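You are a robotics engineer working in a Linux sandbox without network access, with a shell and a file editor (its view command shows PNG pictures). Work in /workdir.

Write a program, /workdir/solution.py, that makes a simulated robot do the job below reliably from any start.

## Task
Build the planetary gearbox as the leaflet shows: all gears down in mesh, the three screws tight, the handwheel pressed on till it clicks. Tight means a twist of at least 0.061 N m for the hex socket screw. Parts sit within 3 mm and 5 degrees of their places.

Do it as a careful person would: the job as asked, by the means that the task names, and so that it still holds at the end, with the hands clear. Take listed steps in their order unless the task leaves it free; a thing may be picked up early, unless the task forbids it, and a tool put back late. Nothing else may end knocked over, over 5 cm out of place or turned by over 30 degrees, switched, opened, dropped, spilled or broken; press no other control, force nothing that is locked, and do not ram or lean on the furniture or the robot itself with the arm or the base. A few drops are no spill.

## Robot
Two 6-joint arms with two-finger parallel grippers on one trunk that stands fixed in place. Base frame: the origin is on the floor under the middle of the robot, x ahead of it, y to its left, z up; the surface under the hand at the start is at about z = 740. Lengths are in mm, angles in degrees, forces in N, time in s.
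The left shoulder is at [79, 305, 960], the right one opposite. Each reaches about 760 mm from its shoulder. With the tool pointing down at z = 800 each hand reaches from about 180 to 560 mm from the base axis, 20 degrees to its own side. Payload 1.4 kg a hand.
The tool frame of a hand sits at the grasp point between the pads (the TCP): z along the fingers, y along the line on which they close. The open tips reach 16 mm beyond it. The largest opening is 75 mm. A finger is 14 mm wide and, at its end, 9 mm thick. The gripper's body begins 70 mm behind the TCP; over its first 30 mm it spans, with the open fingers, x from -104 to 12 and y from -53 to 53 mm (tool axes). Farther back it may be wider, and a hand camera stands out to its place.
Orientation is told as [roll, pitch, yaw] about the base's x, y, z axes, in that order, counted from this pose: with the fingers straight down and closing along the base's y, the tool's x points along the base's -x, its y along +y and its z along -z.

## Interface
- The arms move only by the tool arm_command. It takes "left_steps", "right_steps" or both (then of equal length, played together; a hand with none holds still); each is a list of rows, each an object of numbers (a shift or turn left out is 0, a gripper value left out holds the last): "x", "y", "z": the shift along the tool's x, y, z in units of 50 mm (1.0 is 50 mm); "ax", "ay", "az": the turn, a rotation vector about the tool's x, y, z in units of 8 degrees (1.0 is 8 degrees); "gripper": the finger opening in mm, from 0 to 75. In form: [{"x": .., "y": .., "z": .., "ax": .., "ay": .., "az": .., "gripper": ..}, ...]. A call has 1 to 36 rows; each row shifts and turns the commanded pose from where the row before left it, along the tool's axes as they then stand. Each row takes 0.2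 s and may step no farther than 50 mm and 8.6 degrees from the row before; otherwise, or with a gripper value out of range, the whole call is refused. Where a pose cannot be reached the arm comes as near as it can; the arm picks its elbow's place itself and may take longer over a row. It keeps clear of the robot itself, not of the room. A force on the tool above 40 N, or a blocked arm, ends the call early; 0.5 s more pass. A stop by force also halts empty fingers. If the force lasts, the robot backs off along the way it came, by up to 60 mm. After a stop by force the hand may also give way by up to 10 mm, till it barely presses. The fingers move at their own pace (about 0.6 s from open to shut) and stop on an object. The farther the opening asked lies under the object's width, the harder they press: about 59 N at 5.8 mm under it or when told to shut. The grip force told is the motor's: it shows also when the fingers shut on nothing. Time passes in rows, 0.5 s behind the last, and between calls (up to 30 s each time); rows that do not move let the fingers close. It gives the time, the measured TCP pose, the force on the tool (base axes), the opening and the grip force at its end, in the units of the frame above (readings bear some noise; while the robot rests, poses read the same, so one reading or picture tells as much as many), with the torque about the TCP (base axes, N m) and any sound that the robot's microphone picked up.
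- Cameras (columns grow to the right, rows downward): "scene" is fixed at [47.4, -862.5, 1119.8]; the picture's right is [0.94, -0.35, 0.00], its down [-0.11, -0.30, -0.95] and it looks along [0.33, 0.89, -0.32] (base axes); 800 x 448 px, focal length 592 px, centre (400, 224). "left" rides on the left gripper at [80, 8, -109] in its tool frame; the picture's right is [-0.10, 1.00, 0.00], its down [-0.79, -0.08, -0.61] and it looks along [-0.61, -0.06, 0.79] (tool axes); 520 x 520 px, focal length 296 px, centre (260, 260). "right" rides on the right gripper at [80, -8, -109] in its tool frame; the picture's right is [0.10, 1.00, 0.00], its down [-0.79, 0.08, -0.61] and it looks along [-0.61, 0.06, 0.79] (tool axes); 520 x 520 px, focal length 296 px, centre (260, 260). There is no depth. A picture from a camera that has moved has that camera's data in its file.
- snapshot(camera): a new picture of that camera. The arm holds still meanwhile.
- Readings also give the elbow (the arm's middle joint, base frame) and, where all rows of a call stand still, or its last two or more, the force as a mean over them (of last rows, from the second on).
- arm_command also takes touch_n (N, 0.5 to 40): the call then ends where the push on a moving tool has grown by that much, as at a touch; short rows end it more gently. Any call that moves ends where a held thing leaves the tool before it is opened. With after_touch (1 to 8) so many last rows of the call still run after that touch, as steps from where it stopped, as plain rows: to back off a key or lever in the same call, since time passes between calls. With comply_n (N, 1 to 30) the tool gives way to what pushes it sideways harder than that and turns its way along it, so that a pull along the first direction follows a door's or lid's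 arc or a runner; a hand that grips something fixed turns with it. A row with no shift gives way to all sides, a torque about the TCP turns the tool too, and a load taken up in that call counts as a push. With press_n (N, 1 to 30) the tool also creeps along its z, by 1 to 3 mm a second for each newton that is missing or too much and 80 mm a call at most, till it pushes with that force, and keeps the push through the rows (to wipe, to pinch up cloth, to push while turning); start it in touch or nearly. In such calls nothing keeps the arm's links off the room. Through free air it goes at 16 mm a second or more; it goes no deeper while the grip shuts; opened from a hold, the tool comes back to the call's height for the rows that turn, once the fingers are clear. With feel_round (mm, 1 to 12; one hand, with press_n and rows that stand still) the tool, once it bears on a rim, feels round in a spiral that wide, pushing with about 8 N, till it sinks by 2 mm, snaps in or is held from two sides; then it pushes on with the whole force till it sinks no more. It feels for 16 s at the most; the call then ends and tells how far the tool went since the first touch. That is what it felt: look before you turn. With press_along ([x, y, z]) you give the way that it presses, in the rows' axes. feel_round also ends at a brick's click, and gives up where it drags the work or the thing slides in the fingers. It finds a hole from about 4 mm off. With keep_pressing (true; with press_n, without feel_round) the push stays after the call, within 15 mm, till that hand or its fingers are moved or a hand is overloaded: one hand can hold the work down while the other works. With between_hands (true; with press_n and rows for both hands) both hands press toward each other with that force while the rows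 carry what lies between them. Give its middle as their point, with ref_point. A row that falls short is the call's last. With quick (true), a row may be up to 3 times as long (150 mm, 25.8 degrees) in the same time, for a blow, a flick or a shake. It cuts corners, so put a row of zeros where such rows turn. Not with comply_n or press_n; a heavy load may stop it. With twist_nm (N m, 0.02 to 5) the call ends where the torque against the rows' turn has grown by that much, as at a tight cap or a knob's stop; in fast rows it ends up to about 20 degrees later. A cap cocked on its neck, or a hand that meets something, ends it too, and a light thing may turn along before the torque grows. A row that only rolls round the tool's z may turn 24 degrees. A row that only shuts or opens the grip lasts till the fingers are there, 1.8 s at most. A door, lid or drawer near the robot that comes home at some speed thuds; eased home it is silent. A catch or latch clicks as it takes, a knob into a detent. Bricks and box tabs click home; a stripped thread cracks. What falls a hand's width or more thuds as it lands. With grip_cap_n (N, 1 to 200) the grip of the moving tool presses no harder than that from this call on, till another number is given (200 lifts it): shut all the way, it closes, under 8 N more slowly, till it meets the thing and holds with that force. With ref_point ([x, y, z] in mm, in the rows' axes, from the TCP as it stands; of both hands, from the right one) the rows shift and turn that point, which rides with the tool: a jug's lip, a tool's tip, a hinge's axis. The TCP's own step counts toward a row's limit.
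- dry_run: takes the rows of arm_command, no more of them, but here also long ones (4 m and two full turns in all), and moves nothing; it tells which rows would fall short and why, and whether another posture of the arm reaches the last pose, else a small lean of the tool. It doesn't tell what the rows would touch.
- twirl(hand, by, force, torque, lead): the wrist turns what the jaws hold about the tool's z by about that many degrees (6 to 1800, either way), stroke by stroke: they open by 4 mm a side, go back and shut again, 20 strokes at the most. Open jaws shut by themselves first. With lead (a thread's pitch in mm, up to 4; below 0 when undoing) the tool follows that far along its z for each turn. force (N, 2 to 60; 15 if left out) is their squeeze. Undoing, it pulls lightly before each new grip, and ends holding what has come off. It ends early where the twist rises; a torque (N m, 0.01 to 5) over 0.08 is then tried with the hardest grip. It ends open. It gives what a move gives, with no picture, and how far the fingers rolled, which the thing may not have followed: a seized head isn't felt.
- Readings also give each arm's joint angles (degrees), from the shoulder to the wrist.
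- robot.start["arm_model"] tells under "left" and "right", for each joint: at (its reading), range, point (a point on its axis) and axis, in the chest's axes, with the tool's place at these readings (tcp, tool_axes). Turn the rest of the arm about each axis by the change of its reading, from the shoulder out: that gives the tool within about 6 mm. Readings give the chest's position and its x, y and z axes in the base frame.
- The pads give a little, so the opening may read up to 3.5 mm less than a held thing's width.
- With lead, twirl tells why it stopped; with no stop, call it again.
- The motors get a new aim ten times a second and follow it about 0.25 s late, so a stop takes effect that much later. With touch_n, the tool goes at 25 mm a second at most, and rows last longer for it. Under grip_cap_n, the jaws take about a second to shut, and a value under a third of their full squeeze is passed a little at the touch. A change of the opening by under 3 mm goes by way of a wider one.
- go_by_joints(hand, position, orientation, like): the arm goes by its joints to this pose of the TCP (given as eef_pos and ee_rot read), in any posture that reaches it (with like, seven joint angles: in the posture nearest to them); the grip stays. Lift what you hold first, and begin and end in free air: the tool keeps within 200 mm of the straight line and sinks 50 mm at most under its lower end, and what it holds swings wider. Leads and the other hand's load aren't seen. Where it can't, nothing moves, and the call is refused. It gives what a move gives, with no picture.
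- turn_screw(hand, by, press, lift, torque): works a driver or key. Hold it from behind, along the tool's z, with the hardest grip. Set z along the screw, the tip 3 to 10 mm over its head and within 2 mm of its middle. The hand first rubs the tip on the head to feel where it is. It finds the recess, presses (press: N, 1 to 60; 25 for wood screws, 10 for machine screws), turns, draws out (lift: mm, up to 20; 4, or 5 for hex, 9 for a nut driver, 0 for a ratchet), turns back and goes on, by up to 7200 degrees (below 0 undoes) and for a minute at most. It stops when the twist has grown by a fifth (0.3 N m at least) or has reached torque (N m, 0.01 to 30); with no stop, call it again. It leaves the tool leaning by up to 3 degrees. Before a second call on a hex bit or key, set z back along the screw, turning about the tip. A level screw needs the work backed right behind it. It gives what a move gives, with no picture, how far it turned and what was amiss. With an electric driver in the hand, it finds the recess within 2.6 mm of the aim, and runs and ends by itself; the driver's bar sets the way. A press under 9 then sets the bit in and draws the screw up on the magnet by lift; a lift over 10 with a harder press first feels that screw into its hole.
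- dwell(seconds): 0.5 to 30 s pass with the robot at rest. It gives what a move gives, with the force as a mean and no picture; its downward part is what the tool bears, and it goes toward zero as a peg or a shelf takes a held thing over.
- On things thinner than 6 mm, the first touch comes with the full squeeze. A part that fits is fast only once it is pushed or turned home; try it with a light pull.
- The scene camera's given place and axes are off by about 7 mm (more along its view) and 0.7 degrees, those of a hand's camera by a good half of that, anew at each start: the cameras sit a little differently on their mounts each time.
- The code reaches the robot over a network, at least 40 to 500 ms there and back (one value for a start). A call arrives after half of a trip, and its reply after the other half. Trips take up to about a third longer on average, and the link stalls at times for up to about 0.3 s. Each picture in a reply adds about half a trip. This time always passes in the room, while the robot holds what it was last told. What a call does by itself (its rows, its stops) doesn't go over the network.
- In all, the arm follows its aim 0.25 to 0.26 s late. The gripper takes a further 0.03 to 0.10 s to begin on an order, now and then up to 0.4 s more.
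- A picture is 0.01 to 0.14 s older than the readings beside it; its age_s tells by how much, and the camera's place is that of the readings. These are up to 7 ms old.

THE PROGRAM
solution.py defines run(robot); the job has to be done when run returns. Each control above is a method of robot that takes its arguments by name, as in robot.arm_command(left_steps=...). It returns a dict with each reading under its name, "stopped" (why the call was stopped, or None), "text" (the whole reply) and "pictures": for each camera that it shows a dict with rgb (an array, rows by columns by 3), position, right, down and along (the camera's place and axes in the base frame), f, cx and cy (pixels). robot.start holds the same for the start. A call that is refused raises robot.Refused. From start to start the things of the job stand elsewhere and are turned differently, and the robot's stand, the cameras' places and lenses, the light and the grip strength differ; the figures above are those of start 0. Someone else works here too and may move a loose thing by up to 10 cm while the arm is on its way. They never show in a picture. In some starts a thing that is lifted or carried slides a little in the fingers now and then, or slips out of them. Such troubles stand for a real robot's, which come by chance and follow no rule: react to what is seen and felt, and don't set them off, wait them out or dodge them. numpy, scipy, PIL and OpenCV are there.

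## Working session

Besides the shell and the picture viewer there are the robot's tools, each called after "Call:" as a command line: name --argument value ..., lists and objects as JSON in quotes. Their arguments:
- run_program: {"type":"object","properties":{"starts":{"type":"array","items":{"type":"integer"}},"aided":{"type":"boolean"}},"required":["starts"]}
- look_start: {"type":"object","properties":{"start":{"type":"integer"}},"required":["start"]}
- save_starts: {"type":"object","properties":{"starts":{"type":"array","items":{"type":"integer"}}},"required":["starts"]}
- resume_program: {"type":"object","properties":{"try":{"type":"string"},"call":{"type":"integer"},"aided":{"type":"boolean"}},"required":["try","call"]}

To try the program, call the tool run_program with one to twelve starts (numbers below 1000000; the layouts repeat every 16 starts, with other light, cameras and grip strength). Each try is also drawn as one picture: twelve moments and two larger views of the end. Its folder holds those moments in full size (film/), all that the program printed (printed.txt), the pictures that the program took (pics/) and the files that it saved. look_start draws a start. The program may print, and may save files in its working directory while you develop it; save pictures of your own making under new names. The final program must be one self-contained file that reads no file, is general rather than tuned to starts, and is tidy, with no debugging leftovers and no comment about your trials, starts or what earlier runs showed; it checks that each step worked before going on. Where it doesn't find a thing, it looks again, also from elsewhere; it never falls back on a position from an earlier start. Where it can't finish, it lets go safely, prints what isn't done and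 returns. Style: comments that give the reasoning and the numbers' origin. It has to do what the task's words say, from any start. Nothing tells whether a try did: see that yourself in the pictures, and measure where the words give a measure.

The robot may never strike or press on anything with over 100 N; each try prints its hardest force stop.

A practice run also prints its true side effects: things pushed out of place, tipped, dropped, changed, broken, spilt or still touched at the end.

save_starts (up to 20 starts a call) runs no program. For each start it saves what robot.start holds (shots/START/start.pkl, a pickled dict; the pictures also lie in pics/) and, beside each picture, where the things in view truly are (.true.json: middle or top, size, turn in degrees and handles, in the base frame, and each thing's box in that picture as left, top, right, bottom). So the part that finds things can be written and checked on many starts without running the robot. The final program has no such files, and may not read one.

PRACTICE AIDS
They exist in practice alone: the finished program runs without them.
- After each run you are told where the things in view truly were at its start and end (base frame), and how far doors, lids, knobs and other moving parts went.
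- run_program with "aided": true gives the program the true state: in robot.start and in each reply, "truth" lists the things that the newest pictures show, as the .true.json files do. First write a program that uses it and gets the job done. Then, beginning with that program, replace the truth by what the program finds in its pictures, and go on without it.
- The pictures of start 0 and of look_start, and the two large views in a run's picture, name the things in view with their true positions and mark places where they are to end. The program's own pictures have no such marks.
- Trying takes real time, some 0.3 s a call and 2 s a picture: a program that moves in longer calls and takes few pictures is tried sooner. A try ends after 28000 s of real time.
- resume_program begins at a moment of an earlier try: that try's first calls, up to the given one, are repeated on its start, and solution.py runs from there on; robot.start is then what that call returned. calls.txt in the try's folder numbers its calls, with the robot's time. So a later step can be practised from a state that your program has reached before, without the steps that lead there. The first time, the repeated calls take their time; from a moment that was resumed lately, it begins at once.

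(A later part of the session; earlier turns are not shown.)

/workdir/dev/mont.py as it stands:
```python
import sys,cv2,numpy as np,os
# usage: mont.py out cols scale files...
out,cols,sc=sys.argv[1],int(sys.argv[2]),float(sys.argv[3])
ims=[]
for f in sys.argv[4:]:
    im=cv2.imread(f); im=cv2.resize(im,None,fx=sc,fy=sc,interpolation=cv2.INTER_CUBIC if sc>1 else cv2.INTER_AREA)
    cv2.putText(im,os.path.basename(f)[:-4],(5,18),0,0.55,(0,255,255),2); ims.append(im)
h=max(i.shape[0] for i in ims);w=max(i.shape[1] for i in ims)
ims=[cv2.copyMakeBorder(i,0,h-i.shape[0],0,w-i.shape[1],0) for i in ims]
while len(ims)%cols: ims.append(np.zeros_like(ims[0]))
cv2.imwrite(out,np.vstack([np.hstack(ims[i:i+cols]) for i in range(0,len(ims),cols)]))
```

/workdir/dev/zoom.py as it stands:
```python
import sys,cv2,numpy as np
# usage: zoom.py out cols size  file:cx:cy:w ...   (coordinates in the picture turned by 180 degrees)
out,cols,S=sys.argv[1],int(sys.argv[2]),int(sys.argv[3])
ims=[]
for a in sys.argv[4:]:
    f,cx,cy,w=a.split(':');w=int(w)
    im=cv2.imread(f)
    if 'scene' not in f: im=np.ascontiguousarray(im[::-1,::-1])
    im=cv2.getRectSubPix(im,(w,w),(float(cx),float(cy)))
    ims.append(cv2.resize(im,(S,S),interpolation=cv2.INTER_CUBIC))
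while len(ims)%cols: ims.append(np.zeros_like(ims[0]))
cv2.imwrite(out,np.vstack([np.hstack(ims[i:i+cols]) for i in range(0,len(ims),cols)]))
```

View /workdir/view/a.png

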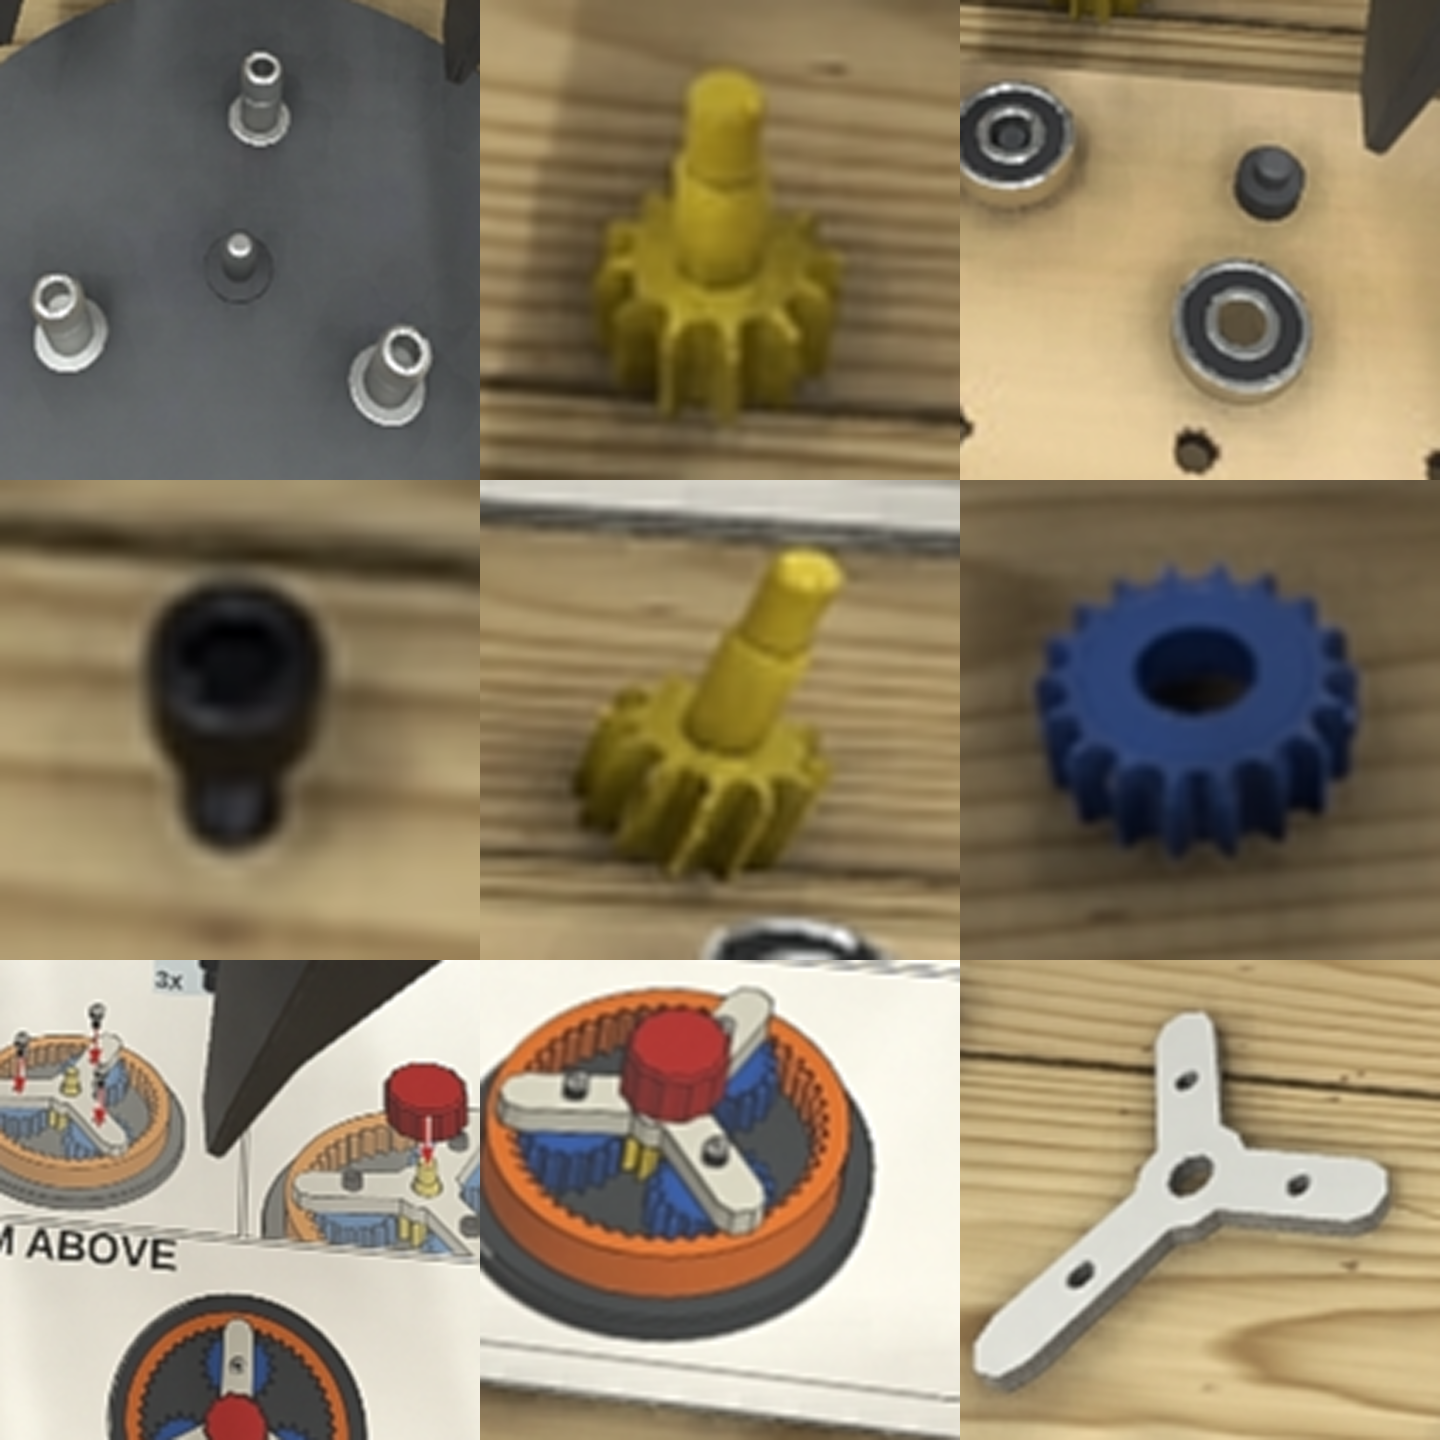

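```bash
cd /workdir; cat > dev/kin.py <<'E'
import numpy as np
from scipy.spatial.transform import Rotation as Rot
R0=np.diag([-1.,1,-1])
def rpy2R(r): return Rot.from_euler('xyz',r,degrees=True).as_matrix()@R0
def R2rpy(R): return Rot.from_matrix(R@R0).as_euler('xyz',degrees=True)
def rx(a): c,s=np.cos(a),np.sin(a); return np.array([[1,0,0],[0,c,-s],[0,s,c]])
def ry(a): c,s=np.cos(a),np.sin(a); return np.array([[c,0,s],[0,1,0],[-s,0,c]])
def rz(a): c,s=np.cos(a),np.sin(a); return np.array([[c,-s,0],[s,c,0],[0,0,1]])
P0=np.array([20.,264,245,60,70.6,169.5,44.5,0,0,0,0,0,0])
def fk(q,h,P=P0):
    """q: six readings in degrees"""
    s=1 if h=='right' else -1
    q=np.radians(np.asarray(q,float)+P[7:13])
    p=np.array([60,-300.*s,960]);R=rz(s*q[0])
    p=p+R@[P[0],0,0];R=R@ry(q[1])
    p=p+R@[0,0,P[1]];R=R@ry(q[2])
    p=p+R@[-P[3],0,P[2]];R=R@ry(q[3])
    p=p+R@[0,0,P[4]];R=R@rx(s*(q[4]-np.pi/2))@rz(s*q[5])
    p=p+R@[P[6],0,P[5]]
    return p,R
def six(r,h): a=r[h+'_joint angles']; return np.array([a[0],a[1],a[3],a[4],a[5],a[6]])
E
python3 - <<'E'
import sys;sys.path.insert(0,'/workdir/dev')
from kin import *
import pickle
from scipy.optimize import least_squares
log=pickle.load(open('/workdir/runs/004_start1/log.pkl','rb'))
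rs=[r for r,s in log]+[pickle.load(open(f'/workdir/shots/{s}/start.pkl','rb')) for s in range(16)]
def res(P):
    o=[]
    for r in rs:
        for h in ('left','right'):
            p,R=fk(six(r,h),h,P)
            o+=list(p-r[h+'_eef_pos'])+list(4*np.degrees(Rot.from_matrix(R@rpy2R(r[h+'_ee_rot']).T).as_rotvec()))
    return np.array(o)
print(res(P0).reshape(-1,6).std(0),res(P0).reshape(-1,6).mean(0))
s=least_squares(lambda P:np.r_[res(P),(P-P0)*0.02],P0);print(np.round(s.x,2),res(s.x).reshape(-1,6).std(0))
# camera in tool frame
for r,s in log:
    for c,p in s['pictures'].items():
        if c!='right': continue
        R=rpy2R(r[c+'_ee_rot']);print(c,np.round(R.T@(p['position']-r[c+'_eef_pos']),1),np.round(R.T@p['along'],3),np.round(R.T@p['right'],3),p['age_s'])
for h in ('left','right'):
  o=[]
  for r in rs[-16:]:
    p=r['pictures'][h];R=np.array(r['arm_model'][h]['tool_axes']).T
    o.append(np.r_[R.T@(p['position']-r[h+'_eef_pos']),R.T@p['right'],R.T@p['down'],R.T@p['along']])
  print(h,np.round(np.mean(o,0),4),np.round(np.std(o,0),4))
print(log[0][1]['pictures']['right'].keys())
E
```

```text
[0.20391992 0.24592499 0.22329611 0.16580732 0.24348687 0.17679945] [-0.43523198  0.03260222  0.17764939  0.00845238 -0.0409045   0.03263884]
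[ 2.0250e+01  2.6404e+02  2.4507e+02  6.0010e+01  7.3720e+01  1.6666e+02
  4.4110e+01 -0.0000e+00 -5.0000e-02  5.0000e-02  1.0000e-02 -1.0000e-02
 -2.0000e-02] [0.20312449 0.21176061 0.19611336 0.15607671 0.2439784  0.17038525]
right [  80.6   -7.1 -108.9] [-0.611  0.059  0.79 ] [0.098 0.995 0.001] 0.037
right [  80.2   -7.8 -109.2] [-0.61   0.059  0.79 ] [0.098 0.995 0.001] 0.018
right [  80.8   -7.5 -109.4] [-0.61   0.059  0.79 ] [0.097 0.995 0.   ] 0.034
right [  81.2   -7.8 -108.8] [-0.61   0.057  0.79 ] [0.096 0.995 0.002] 0.05
right [  80.7   -7.7 -109. ] [-0.61   0.058  0.79 ] [0.097 0.995 0.001] 0.022
right [  81.1   -7.3 -109.1] [-0.611  0.059  0.79 ] [0.097 0.995 0.   ] 0.037
right [  80.6   -7.4 -108.9] [-0.61   0.058  0.79 ] [0.097 0.995 0.002] 0.019
right [  80.6   -7.5 -108.7] [-0.61   0.059  0.79 ] [ 0.097  0.995 -0.   ] 0.035
right [  80.6   -7.4 -108.9] [-0.61   0.059  0.79 ] [0.097 0.995 0.001] 0.03
right [  80.6   -7.5 -108.9] [-0.61   0.059  0.79 ] [0.097 0.995 0.   ] 0.022
right [  80.9   -7.5 -108.8] [-0.61  0.06  0.79] [0.098 0.995 0.   ] 0.047
right [  79.8   -7.2 -108.8] [-0.609  0.058  0.791] [0.096 0.995 0.001] 0.048
right [  80.3   -7.1 -108.9] [-0.611  0.058  0.789] [0.097 0.995 0.001] 0.045
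right [  80.6   -7.4 -108.8] [-0.61  0.06  0.79] [ 0.097  0.995 -0.   ] 0.025
right [  80.8   -7.6 -109. ] [-0.61   0.058  0.79 ] [0.096 0.995 0.001] 0.023
right [  80.8   -7.3 -109.1] [-0.611  0.058  0.79 ] [0.096 0.995 0.001] 0.019
right [  80.5   -7.2 -108.6] [-0.611  0.06   0.79 ] [ 0.096  0.995 -0.001] 0.018
left [ 8.011350e+01  8.070700e+00 -1.095945e+02 -9.790000e-02  9.952000e-01
 -0.000000e+00 -7.870000e-01 -7.740000e-02 -6.121000e-01 -6.092000e-01
 -5.990000e-02  7.908000e-01] [5.474e-01 5.909e-01 2.098e-01 8.000e-04 1.000e-04 7.000e-04 5.000e-04
 7.000e-04 7.000e-04 7.000e-04 7.000e-04 5.000e-04]
right [ 8.00016e+01 -7.93060e+00 -1.08676e+02  9.71000e-02  9.95300e-01
 -1.00000e-04 -7.87100e-01  7.67000e-02 -6.12100e-01 -6.09200e-01
  5.95000e-02  7.90800e-01] [8.256e-01 5.571e-01 6.170e-01 7.000e-04 1.000e-04 7.000e-04 6.000e-04
 7.000e-04 7.000e-04 7.000e-04 8.000e-04 6.000e-04]
dict_keys(['position', 'right', 'down', 'along', 'f', 'cx', 'cy', 'age_s', 'rgb'])
```

```bash
cd /workdir; cat > dev/kin.py <<'E'
import numpy as np, cv2, pickle, time
from scipy.spatial.transform import Rotation as Rot
R0=np.diag([-1.,1,-1])
def rpy2R(r): return Rot.from_euler('xyz',r,degrees=True).as_matrix()@R0
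def R2rpy(R): return Rot.from_matrix(R@R0).as_euler('xyz',degrees=True)
def rx(a): c,s=np.cos(a),np.sin(a); return np.array([[1,0,0],[0,c,-s],[0,s,c]])
def ry(a): c,s=np.cos(a),np.sin(a); return np.array([[c,0,s],[0,1,0],[-s,0,c]])
def rz(a): c,s=np.cos(a),np.sin(a); return np.array([[c,-s,0],[s,c,0],[0,0,1]])
P0=np.array([20.2,264,245,60,73.8,166.6,44.1])
LO=np.array([-148,-88,2,-88,2,-118.]);HI=np.array([173,118,175,88,178,118.])
def fk(q,h,P=P0,full=False):
    s=1 if h=='right' else -1
    q=np.radians(np.asarray(q,float));J=[]
    p=np.array([60,-300.*s,960]);R=rz(s*q[0]);J.append((p,s*R[:,2]))
    p=p+R@[P[0],0,0];R=R@ry(q[1]);J.append((p,R[:,1]))
    p=p+R@[0,0,P[1]];R=R@ry(q[2]);J.append((p,R[:,1]))
    p=p+R@[-P[3],0,P[2]];R=R@ry(q[3]);J.append((p,R[:,1]))
    p=p+R@[0,0,P[4]];J.append((p,s*R[:,0]));R=R@rx(s*(q[4]-np.pi/2))@rz(s*q[5]);J.append((p,s*R[:,2]))
    p=p+R@[P[6],0,P[5]]
    return (p,R,J) if full else (p,R)
def ik(p,R,h,P=P0):
    s=1 if h=='right' else -1
    w=np.asarray(p,float)-R@[P[6],0,P[5]]-[60,-300.*s,960]
    a=np.arctan2(w[1],w[0]);w=rz(-a)@w;M=rz(-a)@R
    pit=np.arctan2(M[0,2],M[2,2])%(2*np.pi);M=ry(-pit)@M
    b=np.arctan2(-M[1,2],M[2,2]);M=rx(-b)@M;c=np.arctan2(M[1,0],M[0,0])
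    x=w[0]-P[0]-P[4]*np.sin(pit);z=w[2]-P[4]*np.cos(pit)
    L=np.hypot(P[2],P[3]);d=np.hypot(x,z);ce=(d*d-P[1]**2-L*L)/(2*P[1]*L)
    if abs(ce)>1: return None
    e=np.arccos(ce);q2=np.arctan2(x,z)-np.arctan2(L*np.sin(e),P[1]+L*np.cos(e));q3=e+np.arctan2(P[3],P[2])
    return np.degrees([s*a,q2,q3,pit-q2-q3,np.pi/2+s*b,s*c])
def ok(p,R,h,m=3):
    q=ik(p,R,h)
    return q is not None and np.all(q>LO+m) and np.all(q<HI-m) and q[2]>28
def six(r,h): a=r[h+'_joint angles']; return np.array([a[0],a[1],a[3],a[4],a[5],a[6]])
class Arm:
    def __init__(s,robot,h):
        s.r=robot;s.h=h;s.last=robot.start
        s.p=np.array(robot.start[h+'_eef_pos']);s.R=rpy2R(robot.start[h+'_ee_rot'])
    def rows(s,p,R,step=30,ang=8,g=None,n=None):
        p=np.array(p,float)
        rv=Rot.from_matrix(s.R.T@R).as_rotvec()
        n=n or max(1,int(np.ceil(max(np.linalg.norm(p-s.p)/step,np.degrees(np.linalg.norm(rv))/ang))))
        rows=[];Rc=s.R
        for i in range(n):
            d=Rc.T@(p-s.p)/n/50; a=np.degrees(rv)/n/8
            row=dict(x=d[0],y=d[1],z=d[2],ax=a[0],ay=a[1],az=a[2])
            row={k:float(v) for k,v in row.items()}
            if g is not None: row['gripper']=float(g)
            rows.append(row);Rc=Rc@Rot.from_rotvec(rv/n).as_matrix()
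        s.p=p;s.R=R
        return rows
    def go(s,p,rpy,step=30,g=None,n=None,hold=0,**kw):
        R=rpy if np.ndim(rpy)==2 else rpy2R(rpy)
        rows=s.rows(p,R,step,g=g,n=n)+[dict(x=0.)]*hold
        t=time.time()
        r=s.r.arm_command(**{s.h+'_steps':rows},**kw);s.last=r
        print(s.h,'cmd',np.round(p,1),np.round(R2rpy(R),1),'->',r[s.h+'_eef_pos'],r[s.h+'_ee_rot'],'F',r[s.h+'_force'],'o',r[s.h+'_opening'],r['stopped'],'t',r['time_s'],round(time.time()-t,1))
        return r
E
python3 - <<'E'
import sys;sys.path.insert(0,'/workdir/dev')
from kin import *
rng=np.random.default_rng(0)
for h in('left','right'):
  for i in range(3):
    q=rng.uniform([-60,0,40,-50,50,-100],[60,60,120,80,130,100]);p,R=fk(q,h);print(np.round(ik(p,R,h)-q,5))
# reach with the tool down
for z in (745,760,780,800,830,860,900,950):
    o=[]
    for yaw in (0,45,90,112):
        rr=[r for r in range(100,700,2) if ok([60+r,-300,z],rpy2R([0,0,yaw]),'right')]
        o.append((min(rr),max(rr)) if rr else None)
    for pit in (15,30,45):
        rr=[r for r in range(100,800,2) if ok([60+r,-300,z],rpy2R([0,-pit,0]),'right')]
        o.append((min(rr),max(rr)) if rr else None)
    print(z,o)
E
cat dev/kin.py > solution.py; cat >> solution.py <<'E'
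def run(robot):
    A=Arm(robot,'right');B=Arm(robot,'left')
    log=[]
    base=[t for t in robot.start['truth'] if t['name']=='gearbox base'][0]
    c=np.array(base['centre']);rng=np.random.default_rng(1)
    B.go([280,380,960],[0,0,0]);A.go([280,-380,960],[0,0,0])
    for arm,s in ((A,1),(B,-1)):
        az=np.degrees(np.arctan2(c[1]+300*s,c[0]-60))
        arm.go([300,-150*s,930],[0,0,az])
        yaws=[0,0,0,0,20,40,60,80,100,60,20,0,-20,-40,-60,-80,-100,-60,-20,0,0,0,0,0]
        for k,y in enumerate(yaws):
            for t in range(200):
                R=rz(np.radians(az+y))@ry(np.radians(rng.uniform(-8,4)))@rx(np.radians(rng.uniform(-5,5)))@R0
                hgt=rng.uniform(45,110)
                p=np.r_[c[:2]+rng.uniform(-25,25,2),740+hgt]-R[:,0]*(25-0.1*hgt)*[1,1,0]
                if ok(p,R,arm.h,6): break
            else: continue
            arm.go(p,R,hold=1,g=[75,75,40,20,0,75][k%6])
            sn=robot.snapshot(camera=arm.h)
            r2=robot.dwell(seconds=0.5)
            log.append(dict(h=arm.h,cmd=(p,R),r=arm.last,r2=r2,pic=sn['pictures'][arm.h],base=base))
        arm.go([300,-150*s,930],[0,0,az]);arm.go([280,-380*s,960],[0,0,0],g=75)
    pickle.dump(log,open('log.pkl','wb'))
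E
```

```text
[-0.  0. -0.  0.  0.  0.]
[-0.  0.  0. -0.  0.  0.]
[ 0. -0.  0. -0.  0. -0.]
[-0. -0.  0. -0.  0.  0.]
[ 0.  0.  0. -0.  0. -0.]
[ 0.  0. -0.  0.  0.  0.]
745 [(100, 486), (100, 498), (108, 528), (124, 546), (134, 550), (200, 614), (258, 670)]
760 [(100, 486), (100, 498), (102, 528), (120, 544), (128, 550), (196, 612), (258, 670)]
780 [(100, 484), (100, 496), (100, 526), (106, 542), (116, 548), (188, 612), (256, 670)]
800 [(100, 482), (100, 494), (100, 524), (100, 540), (100, 544), (172, 608), (250, 668)]
830 [(100, 476), (100, 488), (100, 518), (100, 534), (100, 538), (100, 604), (228, 666)]
860 [(100, 468), (100, 480), (100, 510), (100, 526), (100, 530), (100, 596), (136, 660)]
900 [(100, 446), (100, 458), (100, 490), (100, 506), (100, 518), (100, 584), (120, 650)]
950 [(100, 406), (100, 418), (100, 448), (100, 464), (100, 494), (100, 564), (100, 634)]
```

Call:
run_program --starts '[10,5,7]' --aided true

```text
start 10: the program ran to its end; ended at 166 s after 152 calls; force stops 0; side effects: none; picture: runs/005_start10/film.png
truly, at the start (base frame, mm): gearbox base middle [345.0, 2.0, 754.0], turned 91.0 degrees; ball bearing middle [485.0, -144.0, 761.0], turned -90.0 degrees; planet gear middle [449.0, 290.0, 747.0], turned 94.0 degrees; ball bearing middle [445.0, -171.0, 755.0], turned -80.0 degrees; planet gear middle [470.0, 52.0, 747.0], turned 11.0 degrees; ball bearing middle [444.0, -246.0, 755.0], turned -79.0 degrees; planet gear middle [482.0, 156.0, 747.0], turned 26.0 degrees; sun gear middle [335.0, -302.0, 759.0], turned 52.0 degrees; ring gear middle [349.0, 157.0, 747.0], turned -95.0 degrees; three-armed keeper middle [352.0, -152.0, 744.0], turned 47.0 degrees; hex socket screw middle [403.0, -305.0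, 747.0], turned -129.0 degrees; hex socket screw middle [346.0, -234.0, 747.0], turned -19.0 degrees; hex socket screw middle [461.0, -82.0, 747.0], turned 124.0 degrees; handwheel middle [591.0, -221.0, 748.0], turned -27.0 degrees; planetary gearbox leaflet middle [713.0, 133.0, 873.0], turned -100.0 degrees
truly, at the end (base frame, mm): gearbox base middle [345.0, 2.0, 754.0], turned 91.0 degrees; ball bearing middle [485.0, -144.0, 761.0], turned -90.0 degrees; planet gear middle [449.0, 290.0, 747.0], turned 94.0 degrees; ball bearing middle [445.0, -171.0, 755.0], turned -80.0 degrees; planet gear middle [470.0, 52.0, 747.0], turned 11.0 degrees; ball bearing middle [444.0, -246.0, 755.0], turned -79.0 degrees; planet gear middle [482.0, 156.0, 747.0], turned 26.0 degrees; sun gear middle [335.0, -302.0, 759.0], turned 52.0 degrees; ring gear middle [349.0, 157.0, 747.0], turned -95.0 degrees; three-armed keeper middle [352.0, -152.0, 744.0], turned 47.0 degrees; hex socket screw middle [403.0, -305.0, 747.0], turned -129.0 degrees; hex socket screw middle [346.0, -234.0, 747.0], turned -19.0 degrees; hex socket screw middle [461.0, -82.0, 747.0], turned 124.0 degrees; handwheel middle [591.0, -221.0, 748.0], turned -27.0 degrees; tee handle hex key middle [470.0, -291.0, 813.0], turned 0.0 degrees; model plinth middle [421.0, 512.0, 749.0], turned -90.0 degrees
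6.0] [-2.5, 1.6, 32.9] F [3.8, -2.6, -1.7] o 75.1 None t 110.3 0.9
left cmd [364.4  16.3 825.6] [ 4.7 -3.3 53.7] -> [363.6, 17.9, 827.7] [4.3, -2.8, 53.5] F [-3.3, 2.2, 0.3] o 39.7 None t 113.3 0.8
left cmd [344.   29.8 846.2] [-1.  -4.3 13.7] -> [345.5, 31.6, 841.3] [0.0, -4.0, 14.6] F [-0.3, 0.3, -0.3] o 20.1 None t 116.9 1.1
left cmd [353.7 -11.2 826.7] [ -1.4   1.1 -26.3] -> [355.1, -8.4, 830.1] [-1.1, 0.7, -25.6] F [-3.4, 4.1, -0.5] o 0.0 None t 120.5 1.1
left cmd [380.5 -21.2 817.1] [ -4.8  -2.  -46.3] -> [380.6, -21.6, 821.1] [-4.2, -2.5, -46.1] F [-2.9, 3.6, 0.3] o 74.4 None t 123.5 0.8
left cmd [372.9 -39.7 798.6] [ -0.6   1.  -66.3] -> [374.0, -40.4, 802.6] [-1.0, 0.4, -65.6] F [-0.2, 0.8, 0.2] o 74.4 None t 126.5 0.8
left cmd [363.7 -11.4 802. ] [  5.   -4.4 -86.3] -> [361.4, -9.7, 795.1] [4.1, -3.9, -85.7] F [2.8, -4.0, -0.4] o 74.4 None t 129.5 1.2
left cmd [353.  -39.1 808.6] [   1.3    1.7 -106.3] -> [352.1, -38.3, 810.6] [1.2, 0.9, -105.4] F [-2.8, 3.7, 0.9] o 39.8 None t 132.5 1.1
left cmd [316.1 -25.9 816. ] [  -1.3   -2.6 -126.3] -> [318.7, -24.5, 811.9] [-1.7, -2.2, -125.5] F [2.8, -3.1, -0.1] o 19.4 None t 135.5 0.9
left cmd [337.5  11.5 836.5] [  -1.1   -1.3 -146.3] -> [336.5, 7.3, 833.5] [-1.4, -1.6, -146.2] F [1.9, -3.1, 0.5] o 0.3 None t 138.5 1.0
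left cmd [353.9 -28.3 803.7] [   1.     0.8 -106.3] -> [354.8, -27.7, 807.4] [1.1, 0.2, -106.4] F [-0.9, 3.4, 0.1] o 74.9 None t 142.0 1.3
left cmd [365.5 -12.  820.1] [  4.6  -7.1 -66.3] -> [362.3, -13.8, 813.9] [3.9, -6.3, -66.9] F [2.4, -2.3, 0.2] o 74.9 None t 145.8 1.8
left cmd [367.1  -8.4 797.1] [ -4.7  -0.7 -46.3] -> [365.5, -8.2, 798.7] [-4.1, -1.1, -46.9] F [-4.9, 3.2, -0.1] o 74.9 None t 148.8 1.0
left cmd [358.9 -29.8 795. ] [  4.5  -6.1 -46.3] -> [357.3, -26.6, 786.8] [4.1, -4.8, -46.6] F [3.1, -3.2, -1.6] o 40.1 None t 151.6 0.9
left cmd [335.9 -28.4 793.7] [ -2.2   0.6 -46.3] -> [338.7, -30.1, 800.2] [-2.0, -0.5, -46.4] F [-2.4, 2.2, -0.1] o 20.1 None t 154.4 0.9
left cmd [379.9  12.1 814.3] [  0.4  -5.7 -46.3] -> [377.6, 8.9, 809.5] [-0.1, -4.8, -46.2] F [1.9, -2.8, 0.6] o 0.1 None t 157.4 1.1
left cmd [377.3 -32.7 839.9] [  1.7   1.6 -46.3] -> [378.4, -32.9, 843.3] [1.2, 1.1, -46.3] F [-4.6, 5.7, -0.7] o 75.0 None t 160.2 1.1
left cmd [300 150 930] [  0.    0.  -46.3] -> [302.7, 147.8, 927.0] [0.8, 0.1, -46.1] F [2.5, -2.3, 0.9] o 75.0 None t 164.0 1.7
left cmd [280 380 960] [0. 0. 0.] -> [279.8, 378.2, 961.2] [0.6, -0.2, 0.2] F [-2.6, -1.8, -1.2] o 75.0 None t 166.3 1.5

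start 5: the program ran to its end; ended at 166 s after 152 calls; force stops 0; side effects: none; picture: runs/005_start5/film.png
truly, at the start (base frame, mm): gearbox base middle [308.0, -25.0, 754.0], turned -88.0 degrees; ball bearing middle [411.0, -146.0, 755.0], turned -98.0 degrees; planet gear middle [453.0, 345.0, 747.0], turned 84.0 degrees; ball bearing middle [390.0, -193.0, 755.0], turned -89.0 degrees; planet gear middle [410.0, 268.0, 747.0], turned 50.0 degrees; ball bearing middle [438.0, -222.0, 759.0], turned -85.0 degrees; planet gear middle [464.0, 69.0, 747.0], turned -100.0 degrees; sun gear middle [287.0, -231.0, 759.0], turned -109.0 degrees; ring gear middle [300.0, 152.0, 747.0], turned -96.0 degrees; three-armed keeper middle [469.0, -33.0, 744.0], turned -28.0 degrees; hex socket screw middle [467.0, -134.0, 747.0], turned -132.0 degrees; hex socket screw middle [404.0, 55.0, 747.0], turned 38.0 degrees; handwheel middle [511.0, -239.0, 748.0], turned 46.0 degrees; tee handle hex key middle [420.0, -291.0, 813.0], turned 0.0 degrees; planetary gearbox leaflet middle [689.0, -50.0, 873.0], turned -83.0 degrees
truly, at the end (base frame, mm): gearbox base middle [308.0, -25.0, 754.0], turned -88.0 degrees; ball bearing middle [411.0, -146.0, 755.0], turned -98.0 degrees; planet gear middle [453.0, 345.0, 747.0], turned 84.0 degrees; ball bearing middle [390.0, -193.0, 755.0], turned -89.0 degrees; planet gear middle [410.0, 268.0, 747.0], turned 50.0 degrees; ball bearing middle [438.0, -222.0, 759.0], turned -85.0 degrees; planet gear middle [464.0, 69.0, 747.0], turned -100.0 degrees; sun gear middle [287.0, -231.0, 759.0], turned -109.0 degrees; ring gear middle [300.0, 152.0, 747.0], turned -96.0 degrees; three-armed keeper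 middle [469.0, -33.0, 744.0], turned -28.0 degrees; hex socket screw middle [467.0, -134.0, 747.0], turned -132.0 degrees; hex socket screw middle [404.0, 55.0, 747.0], turned 38.0 degrees; handwheel middle [511.0, -239.0, 748.0], turned 46.0 degrees; tee handle hex key middle [420.0, -291.0, 813.0], turned 0.0 degrees; model plinth middle [371.0, 512.0, 749.0], turned -90.0 degrees
.6, 1.3, 26.8] F [2.4, -2.7, -2.2] o 75.2 None t 110.0 1.3
left cmd [328.8 -11.9 825.6] [ 4.7 -3.3 47.3] -> [329.4, -9.3, 827.6] [4.4, -2.8, 47.2] F [-2.9, 3.3, 0.2] o 40.1 None t 113.0 0.8
left cmd [307.3   1.2 846.2] [-1.  -4.3  7.3] -> [308.4, 3.4, 841.9] [-0.4, -4.0, 8.0] F [2.6, -1.6, 0.3] o 20.0 None t 116.7 1.6
left cmd [315.8 -39.7 826.7] [ -1.4   1.1 -32.7] -> [317.3, -37.5, 829.1] [-1.0, 0.5, -32.0] F [-2.3, 4.0, -0.3] o 0.0 None t 120.2 1.1
left cmd [342.1 -49.5 817.1] [ -4.8  -2.  -52.7] -> [341.5, -50.3, 820.1] [-4.6, -2.3, -52.6] F [-3.5, 3.1, -0.1] o 75.0 None t 123.2 1.2
left cmd [334.  -67.4 798.6] [ -0.6   1.  -72.7] -> [334.6, -67.0, 802.7] [-0.8, 0.3, -71.8] F [-4.7, 6.3, 0.8] o 75.0 None t 126.2 0.8
left cmd [324.6 -38.4 802. ] [  5.   -4.4 -92.7] -> [325.7, -36.6, 797.3] [4.4, -4.0, -92.4] F [1.1, -1.2, -0.2] o 75.0 None t 129.2 0.9
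left cmd [314.1 -65.4 808.6] [   1.3    1.7 -112.7] -> [314.1, -64.2, 811.5] [1.7, 1.1, -112.1] F [-1.6, 4.3, -0.5] o 40.2 None t 132.2 0.9
left cmd [277.6 -51.7 816. ] [  -1.3   -2.6 -132.7] -> [279.8, -49.6, 812.1] [-1.9, -2.0, -132.0] F [2.4, -2.8, -0.6] o 20.1 None t 135.2 1.0
left cmd [299.6 -14.  836.5] [  -1.1   -1.3 -152.7] -> [297.8, -14.7, 832.3] [-1.9, -1.4, -152.5] F [-0.1, -1.8, 0.2] o 0.1 None t 138.2 1.6
left cmd [315.  -54.6 803.7] [   1.     0.8 -112.7] -> [315.4, -54.1, 806.2] [1.2, 0.2, -113.3] F [-2.0, 2.8, -0.3] o 75.0 None t 141.8 1.2
left cmd [326.7 -39.6 820.1] [  4.6  -7.1 -72.7] -> [324.3, -39.7, 815.1] [4.0, -6.4, -73.3] F [2.1, -3.2, -0.3] o 75.0 None t 145.4 1.3
left cmd [328.4 -36.8 797.1] [ -4.7  -0.7 -52.7] -> [327.9, -36.0, 799.8] [-4.3, -1.1, -53.3] F [-1.9, 1.0, -0.7] o 75.0 None t 148.4 1.0
left cmd [320.3 -58.2 795. ] [  4.5  -6.1 -52.7] -> [319.2, -55.3, 787.2] [4.0, -4.6, -53.0] F [2.0, -2.9, -1.7] o 39.8 None t 151.2 1.0
left cmd [297.2 -56.9 793.7] [ -2.2   0.6 -52.7] -> [298.3, -55.9, 796.8] [-1.8, 0.2, -52.8] F [-2.9, 3.0, 1.1] o 19.9 None t 154.1 0.9
left cmd [341.5 -16.2 814.3] [  0.4  -5.7 -52.7] -> [339.1, -15.3, 809.3] [0.1, -4.9, -52.5] F [2.1, -2.9, -1.0] o 0.0 None t 157.1 1.3
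left cmd [339.  -60.8 839.9] [  1.7   1.6 -52.7] -> [339.4, -59.1, 842.5] [1.5, 1.4, -52.9] F [-3.8, 4.8, -0.8] o 74.9 None t 159.8 1.0
left cmd [300 150 930] [  0.    0.  -52.7] -> [303.1, 147.9, 928.5] [0.6, 0.1, -52.7] F [2.7, -1.6, 1.2] o 74.9 None t 163.6 1.5
left cmd [280 380 960] [0. 0. 0.] -> [279.5, 379.3, 959.5] [0.7, -0.2, 0.0] F [-0.9, -0.7, -0.9] o 74.9 None t 165.9 2.2

start 7: the program ran to its end; ended at 163 s after 152 calls; force stops 0; side effects: none; picture: runs/005_start7/film.png
truly, at the start (base frame, mm): gearbox base middle [352.0, 19.0, 754.0], turned 93.0 degrees; ball bearing middle [444.0, -111.0, 755.0], turned -97.0 degrees; planet gear middle [364.0, 316.0, 747.0], turned 92.0 degrees; ball bearing middle [485.0, -140.0, 761.0], turned -90.0 degrees; planet gear middle [477.0, 331.0, 747.0], turned -131.0 degrees; ball bearing middle [467.0, -197.0, 755.0], turned -112.0 degrees; planet gear middle [534.0, 25.0, 747.0], turned 49.0 degrees; sun gear middle [338.0, -89.0, 759.0], turned 148.0 degrees; ring gear middle [382.0, 194.0, 747.0], turned -103.0 degrees; three-armed keeper middle [526.0, 148.0, 744.0], turned 6.0 degrees; hex socket screw middle [486.0, 281.0, 747.0], turned -6.0 degrees; hex socket screw middle [558.0, -78.0, 747.0], turned -164.0 degrees; handwheel middle [387.0, -266.0, 748.0], turned 44.0 degrees; tee handle hex key middle [470.0, -241.0, 813.0], turned 0.0 degrees; planetary gearbox leaflet middle [721.0, 165.0, 873.0], turned -86.0 degrees
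truly, at the end (base frame, mm): gearbox base middle [352.0, 19.0, 754.0], turned 93.0 degrees; ball bearing middle [444.0, -111.0, 755.0], turned -97.0 degrees; ball bearing middle [485.0, -140.0, 761.0], turned -90.0 degrees; planet gear middle [477.0, 331.0, 747.0], turned -131.0 degrees; ball bearing middle [467.0, -197.0, 755.0], turned -112.0 degrees; planet gear middle [534.0, 25.0, 747.0], turned 49.0 degrees; sun gear middle [338.0, -89.0, 759.0], turned 148.0 degrees; hex socket screw middle [477.0, 14.0, 747.0], turned 158.0 degrees; hex socket screw middle [558.0, -78.0, 747.0], turned -164.0 degrees; handwheel middle [387.0, -266.0, 748.0], turned 44.0 degrees; tee handle hex key middle [470.0, -241.0, 813.0], turned 0.0 degrees; model plinth middle [421.0, 562.0, 749.0], turned -90.0 degrees
8, 828.2] [4.5, -3.1, 36.0] F [-0.8, 0.5, 0.6] o 74.8 None t 108.2 1.3
left cmd [345.1  55.3 846.2] [-1.  -4.3 56.1] -> [344.0, 54.0, 843.3] [-0.5, -4.3, 55.5] F [3.2, -2.6, 0.5] o 39.7 None t 111.2 0.8
left cmd [361.7  17.6 826.7] [-1.4  1.1 16.1] -> [362.4, 21.6, 829.3] [-1.5, 0.6, 16.8] F [-3.0, 2.8, 0.0] o 19.7 None t 114.7 1.4
left cmd [391.4   1.3 817.1] [ -4.8  -2.  -23.9] -> [392.7, 3.6, 820.1] [-4.5, -2.5, -23.2] F [-3.7, 3.5, 0.7] o 0.3 None t 118.3 1.1
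left cmd [386.  -18.4 798.6] [ -0.6   1.  -43.9] -> [385.6, -18.1, 801.9] [-0.8, 0.7, -43.3] F [-3.9, 4.4, -0.3] o 75.0 None t 121.2 1.2
left cmd [377.7   7.5 802. ] [  5.   -4.4 -63.9] -> [376.9, 8.6, 796.1] [4.3, -3.6, -63.3] F [3.0, -3.0, -1.1] o 75.0 None t 124.1 0.9
left cmd [367.  -22.7 808.6] [  1.3   1.7 -83.9] -> [368.1, -20.7, 811.7] [1.8, 1.6, -83.5] F [-4.0, 4.4, 0.4] o 75.0 None t 127.1 0.9
left cmd [329.2 -11.7 816. ] [  -1.3   -2.6 -103.9] -> [330.6, -10.2, 812.5] [-1.5, -1.9, -103.3] F [2.4, -2.5, -0.2] o 39.9 None t 130.0 0.8
left cmd [348.7  24.3 836.5] [  -1.1   -1.3 -123.9] -> [347.5, 21.5, 831.9] [-1.3, -1.4, -124.0] F [1.2, -3.1, -0.8] o 20.2 None t 133.0 0.9
left cmd [351.1  -4.4 803.7] [   1.     0.8 -143.9] -> [352.9, -4.9, 809.8] [1.9, 0.6, -143.5] F [0.4, -0.5, 0.7] o 0.0 None t 135.9 1.4
left cmd [361.6   4.1 820.1] [   4.6   -7.1 -103.9] -> [356.4, 8.4, 812.3] [3.4, -5.7, -104.4] F [0.2, -0.7, -1.5] o 75.1 None t 139.4 1.3
left cmd [369.2   5.2 797.1] [ -4.7  -0.7 -63.9] -> [367.9, 5.0, 800.3] [-4.2, -0.9, -64.7] F [-4.3, 5.7, 0.1] o 75.1 None t 143.0 1.1
left cmd [366.5 -12.2 795. ] [  4.5  -6.1 -43.9] -> [366.4, -10.7, 790.7] [4.4, -5.3, -44.1] F [3.3, -2.6, 0.4] o 75.1 None t 145.9 0.9
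left cmd [343.4 -10.9 793.7] [ -2.2   0.6 -43.9] -> [343.0, -11.1, 797.7] [-1.9, 0.1, -44.0] F [-1.8, 0.4, 0.1] o 39.9 None t 148.6 0.8
left cmd [387.5  29.6 814.3] [  0.4  -5.7 -43.9] -> [384.9, 28.5, 809.6] [0.1, -5.1, -43.9] F [2.9, -2.3, 0.1] o 20.3 None t 151.6 1.0
left cmd [384.7 -15.3 839.9] [  1.7   1.6 -43.9] -> [385.4, -14.1, 842.2] [1.6, 1.3, -44.0] F [-1.2, 0.7, -0.2] o 0.0 None t 154.4 1.1
left cmd [371.2  -6.7 791.1] [ -1.4  -6.6 -43.9] -> [369.8, -6.9, 787.0] [-1.0, -6.1, -43.9] F [0.3, -1.4, 0.6] o 75.1 None t 157.2 1.1
left cmd [300 150 930] [  0.    0.  -43.9] -> [300.5, 146.5, 928.5] [-0.2, -0.1, -43.8] F [-0.2, -1.2, 0.2] o 75.1 None t 160.9 1.7
left cmd [280 380 960] [0. 0. 0.] -> [278.3, 378.9, 958.3] [0.4, 0.0, -0.1] F [-1.5, -0.5, -1.9] o 75.1 None t 163.2 2.0
```

```bash
cd /workdir; ls runs; for r in runs/00[5-7]*; do echo $r; tail -4 $r/printed.txt; stat -c '%y' $r/pics/000_left.png $r/printed.txt $r/log.pkl; done
```

```text
002_start1
003_start1
004_start1
005_start10
005_start5
005_start7
runs/005_start10
left cmd [379.9  12.1 814.3] [  0.4  -5.7 -46.3] -> [377.6, 8.9, 809.5] [-0.1, -4.8, -46.2] F [1.9, -2.8, 0.6] o 0.1 None t 157.4 1.1
left cmd [377.3 -32.7 839.9] [  1.7   1.6 -46.3] -> [378.4, -32.9, 843.3] [1.2, 1.1, -46.3] F [-4.6, 5.7, -0.7] o 75.0 None t 160.2 1.1
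left cmd [300 150 930] [  0.    0.  -46.3] -> [302.7, 147.8, 927.0] [0.8, 0.1, -46.1] F [2.5, -2.3, 0.9] o 75.0 None t 164.0 1.7
left cmd [280 380 960] [0. 0. 0.] -> [279.8, 378.2, 961.2] [0.6, -0.2, 0.2] F [-2.6, -1.8, -1.2] o 75.0 None t 166.3 1.5
1970-01-01 00:00:00.000000000 +0000
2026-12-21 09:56:44.189198982 +0000
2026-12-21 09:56:44.241198985 +0000
runs/005_start5
left cmd [341.5 -16.2 814.3] [  0.4  -5.7 -52.7] -> [339.1, -15.3, 809.3] [0.1, -4.9, -52.5] F [2.1, -2.9, -1.0] o 0.0 None t 157.1 1.3
left cmd [339.  -60.8 839.9] [  1.7   1.6 -52.7] -> [339.4, -59.1, 842.5] [1.5, 1.4, -52.9] F [-3.8, 4.8, -0.8] o 74.9 None t 159.8 1.0
left cmd [300 150 930] [  0.    0.  -52.7] -> [303.1, 147.9, 928.5] [0.6, 0.1, -52.7] F [2.7, -1.6, 1.2] o 74.9 None t 163.6 1.5
left cmd [280 380 960] [0. 0. 0.] -> [279.5, 379.3, 959.5] [0.7, -0.2, 0.0] F [-0.9, -0.7, -0.9] o 74.9 None t 165.9 2.2
1970-01-01 00:00:00.000000000 +0000
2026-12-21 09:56:46.461199078 +0000
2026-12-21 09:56:46.529199080 +0000
runs/005_start7
left cmd [384.7 -15.3 839.9] [  1.7   1.6 -43.9] -> [385.4, -14.1, 842.2] [1.6, 1.3, -44.0] F [-1.2, 0.7, -0.2] o 0.0 None t 154.4 1.1
left cmd [371.2  -6.7 791.1] [ -1.4  -6.6 -43.9] -> [369.8, -6.9, 787.0] [-1.0, -6.1, -43.9] F [0.3, -1.4, 0.6] o 75.1 None t 157.2 1.1
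left cmd [300 150 930] [  0.    0.  -43.9] -> [300.5, 146.5, 928.5] [-0.2, -0.1, -43.8] F [-0.2, -1.2, 0.2] o 75.1 None t 160.9 1.7
left cmd [280 380 960] [0. 0. 0.] -> [278.3, 378.9, 958.3] [0.4, 0.0, -0.1] F [-1.5, -0.5, -1.9] o 75.1 None t 163.2 2.0
1970-01-01 00:00:00.000000000 +0000
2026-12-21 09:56:41.033198850 +0000
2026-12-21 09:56:41.205198857 +0000
```

```bash
cd /workdir
python3 - <<'E'
import pickle,cv2,numpy as np
ims=[]
for s,idx in ((10,(2,9,30)),(5,(3,12,33)),(7,(1,5,38))):
    L=pickle.load(open(f'/workdir/runs/005_start{s}/log.pkl','rb'))
    print(len(L))
    for i in idx:
        p=L[i]['pic'];im=p['rgb'].copy();c=np.array(L[i]['base']['centre'])
        Rc=np.array([p['right'],p['down'],p['along']])
        a=np.linspace(0,6.283,60);P=np.c_[c[0]+66*np.cos(a),c[1]+66*np.sin(a),748+0*a]
        q=(P-p['position'])@Rc.T;uv=q[:,:2]/q[:,2:]*p['f']+260
        for u in uv: cv2.circle(im,tuple(int(x) for x in u),1,(255,0,0),-1)
        ims.append(im[::-1,::-1,::-1])
cv2.imwrite('/workdir/view/a.png',np.vstack([np.hstack(ims[i:i+3]) for i in (0,3,6)]))
E
```

```text
48
48
48
```

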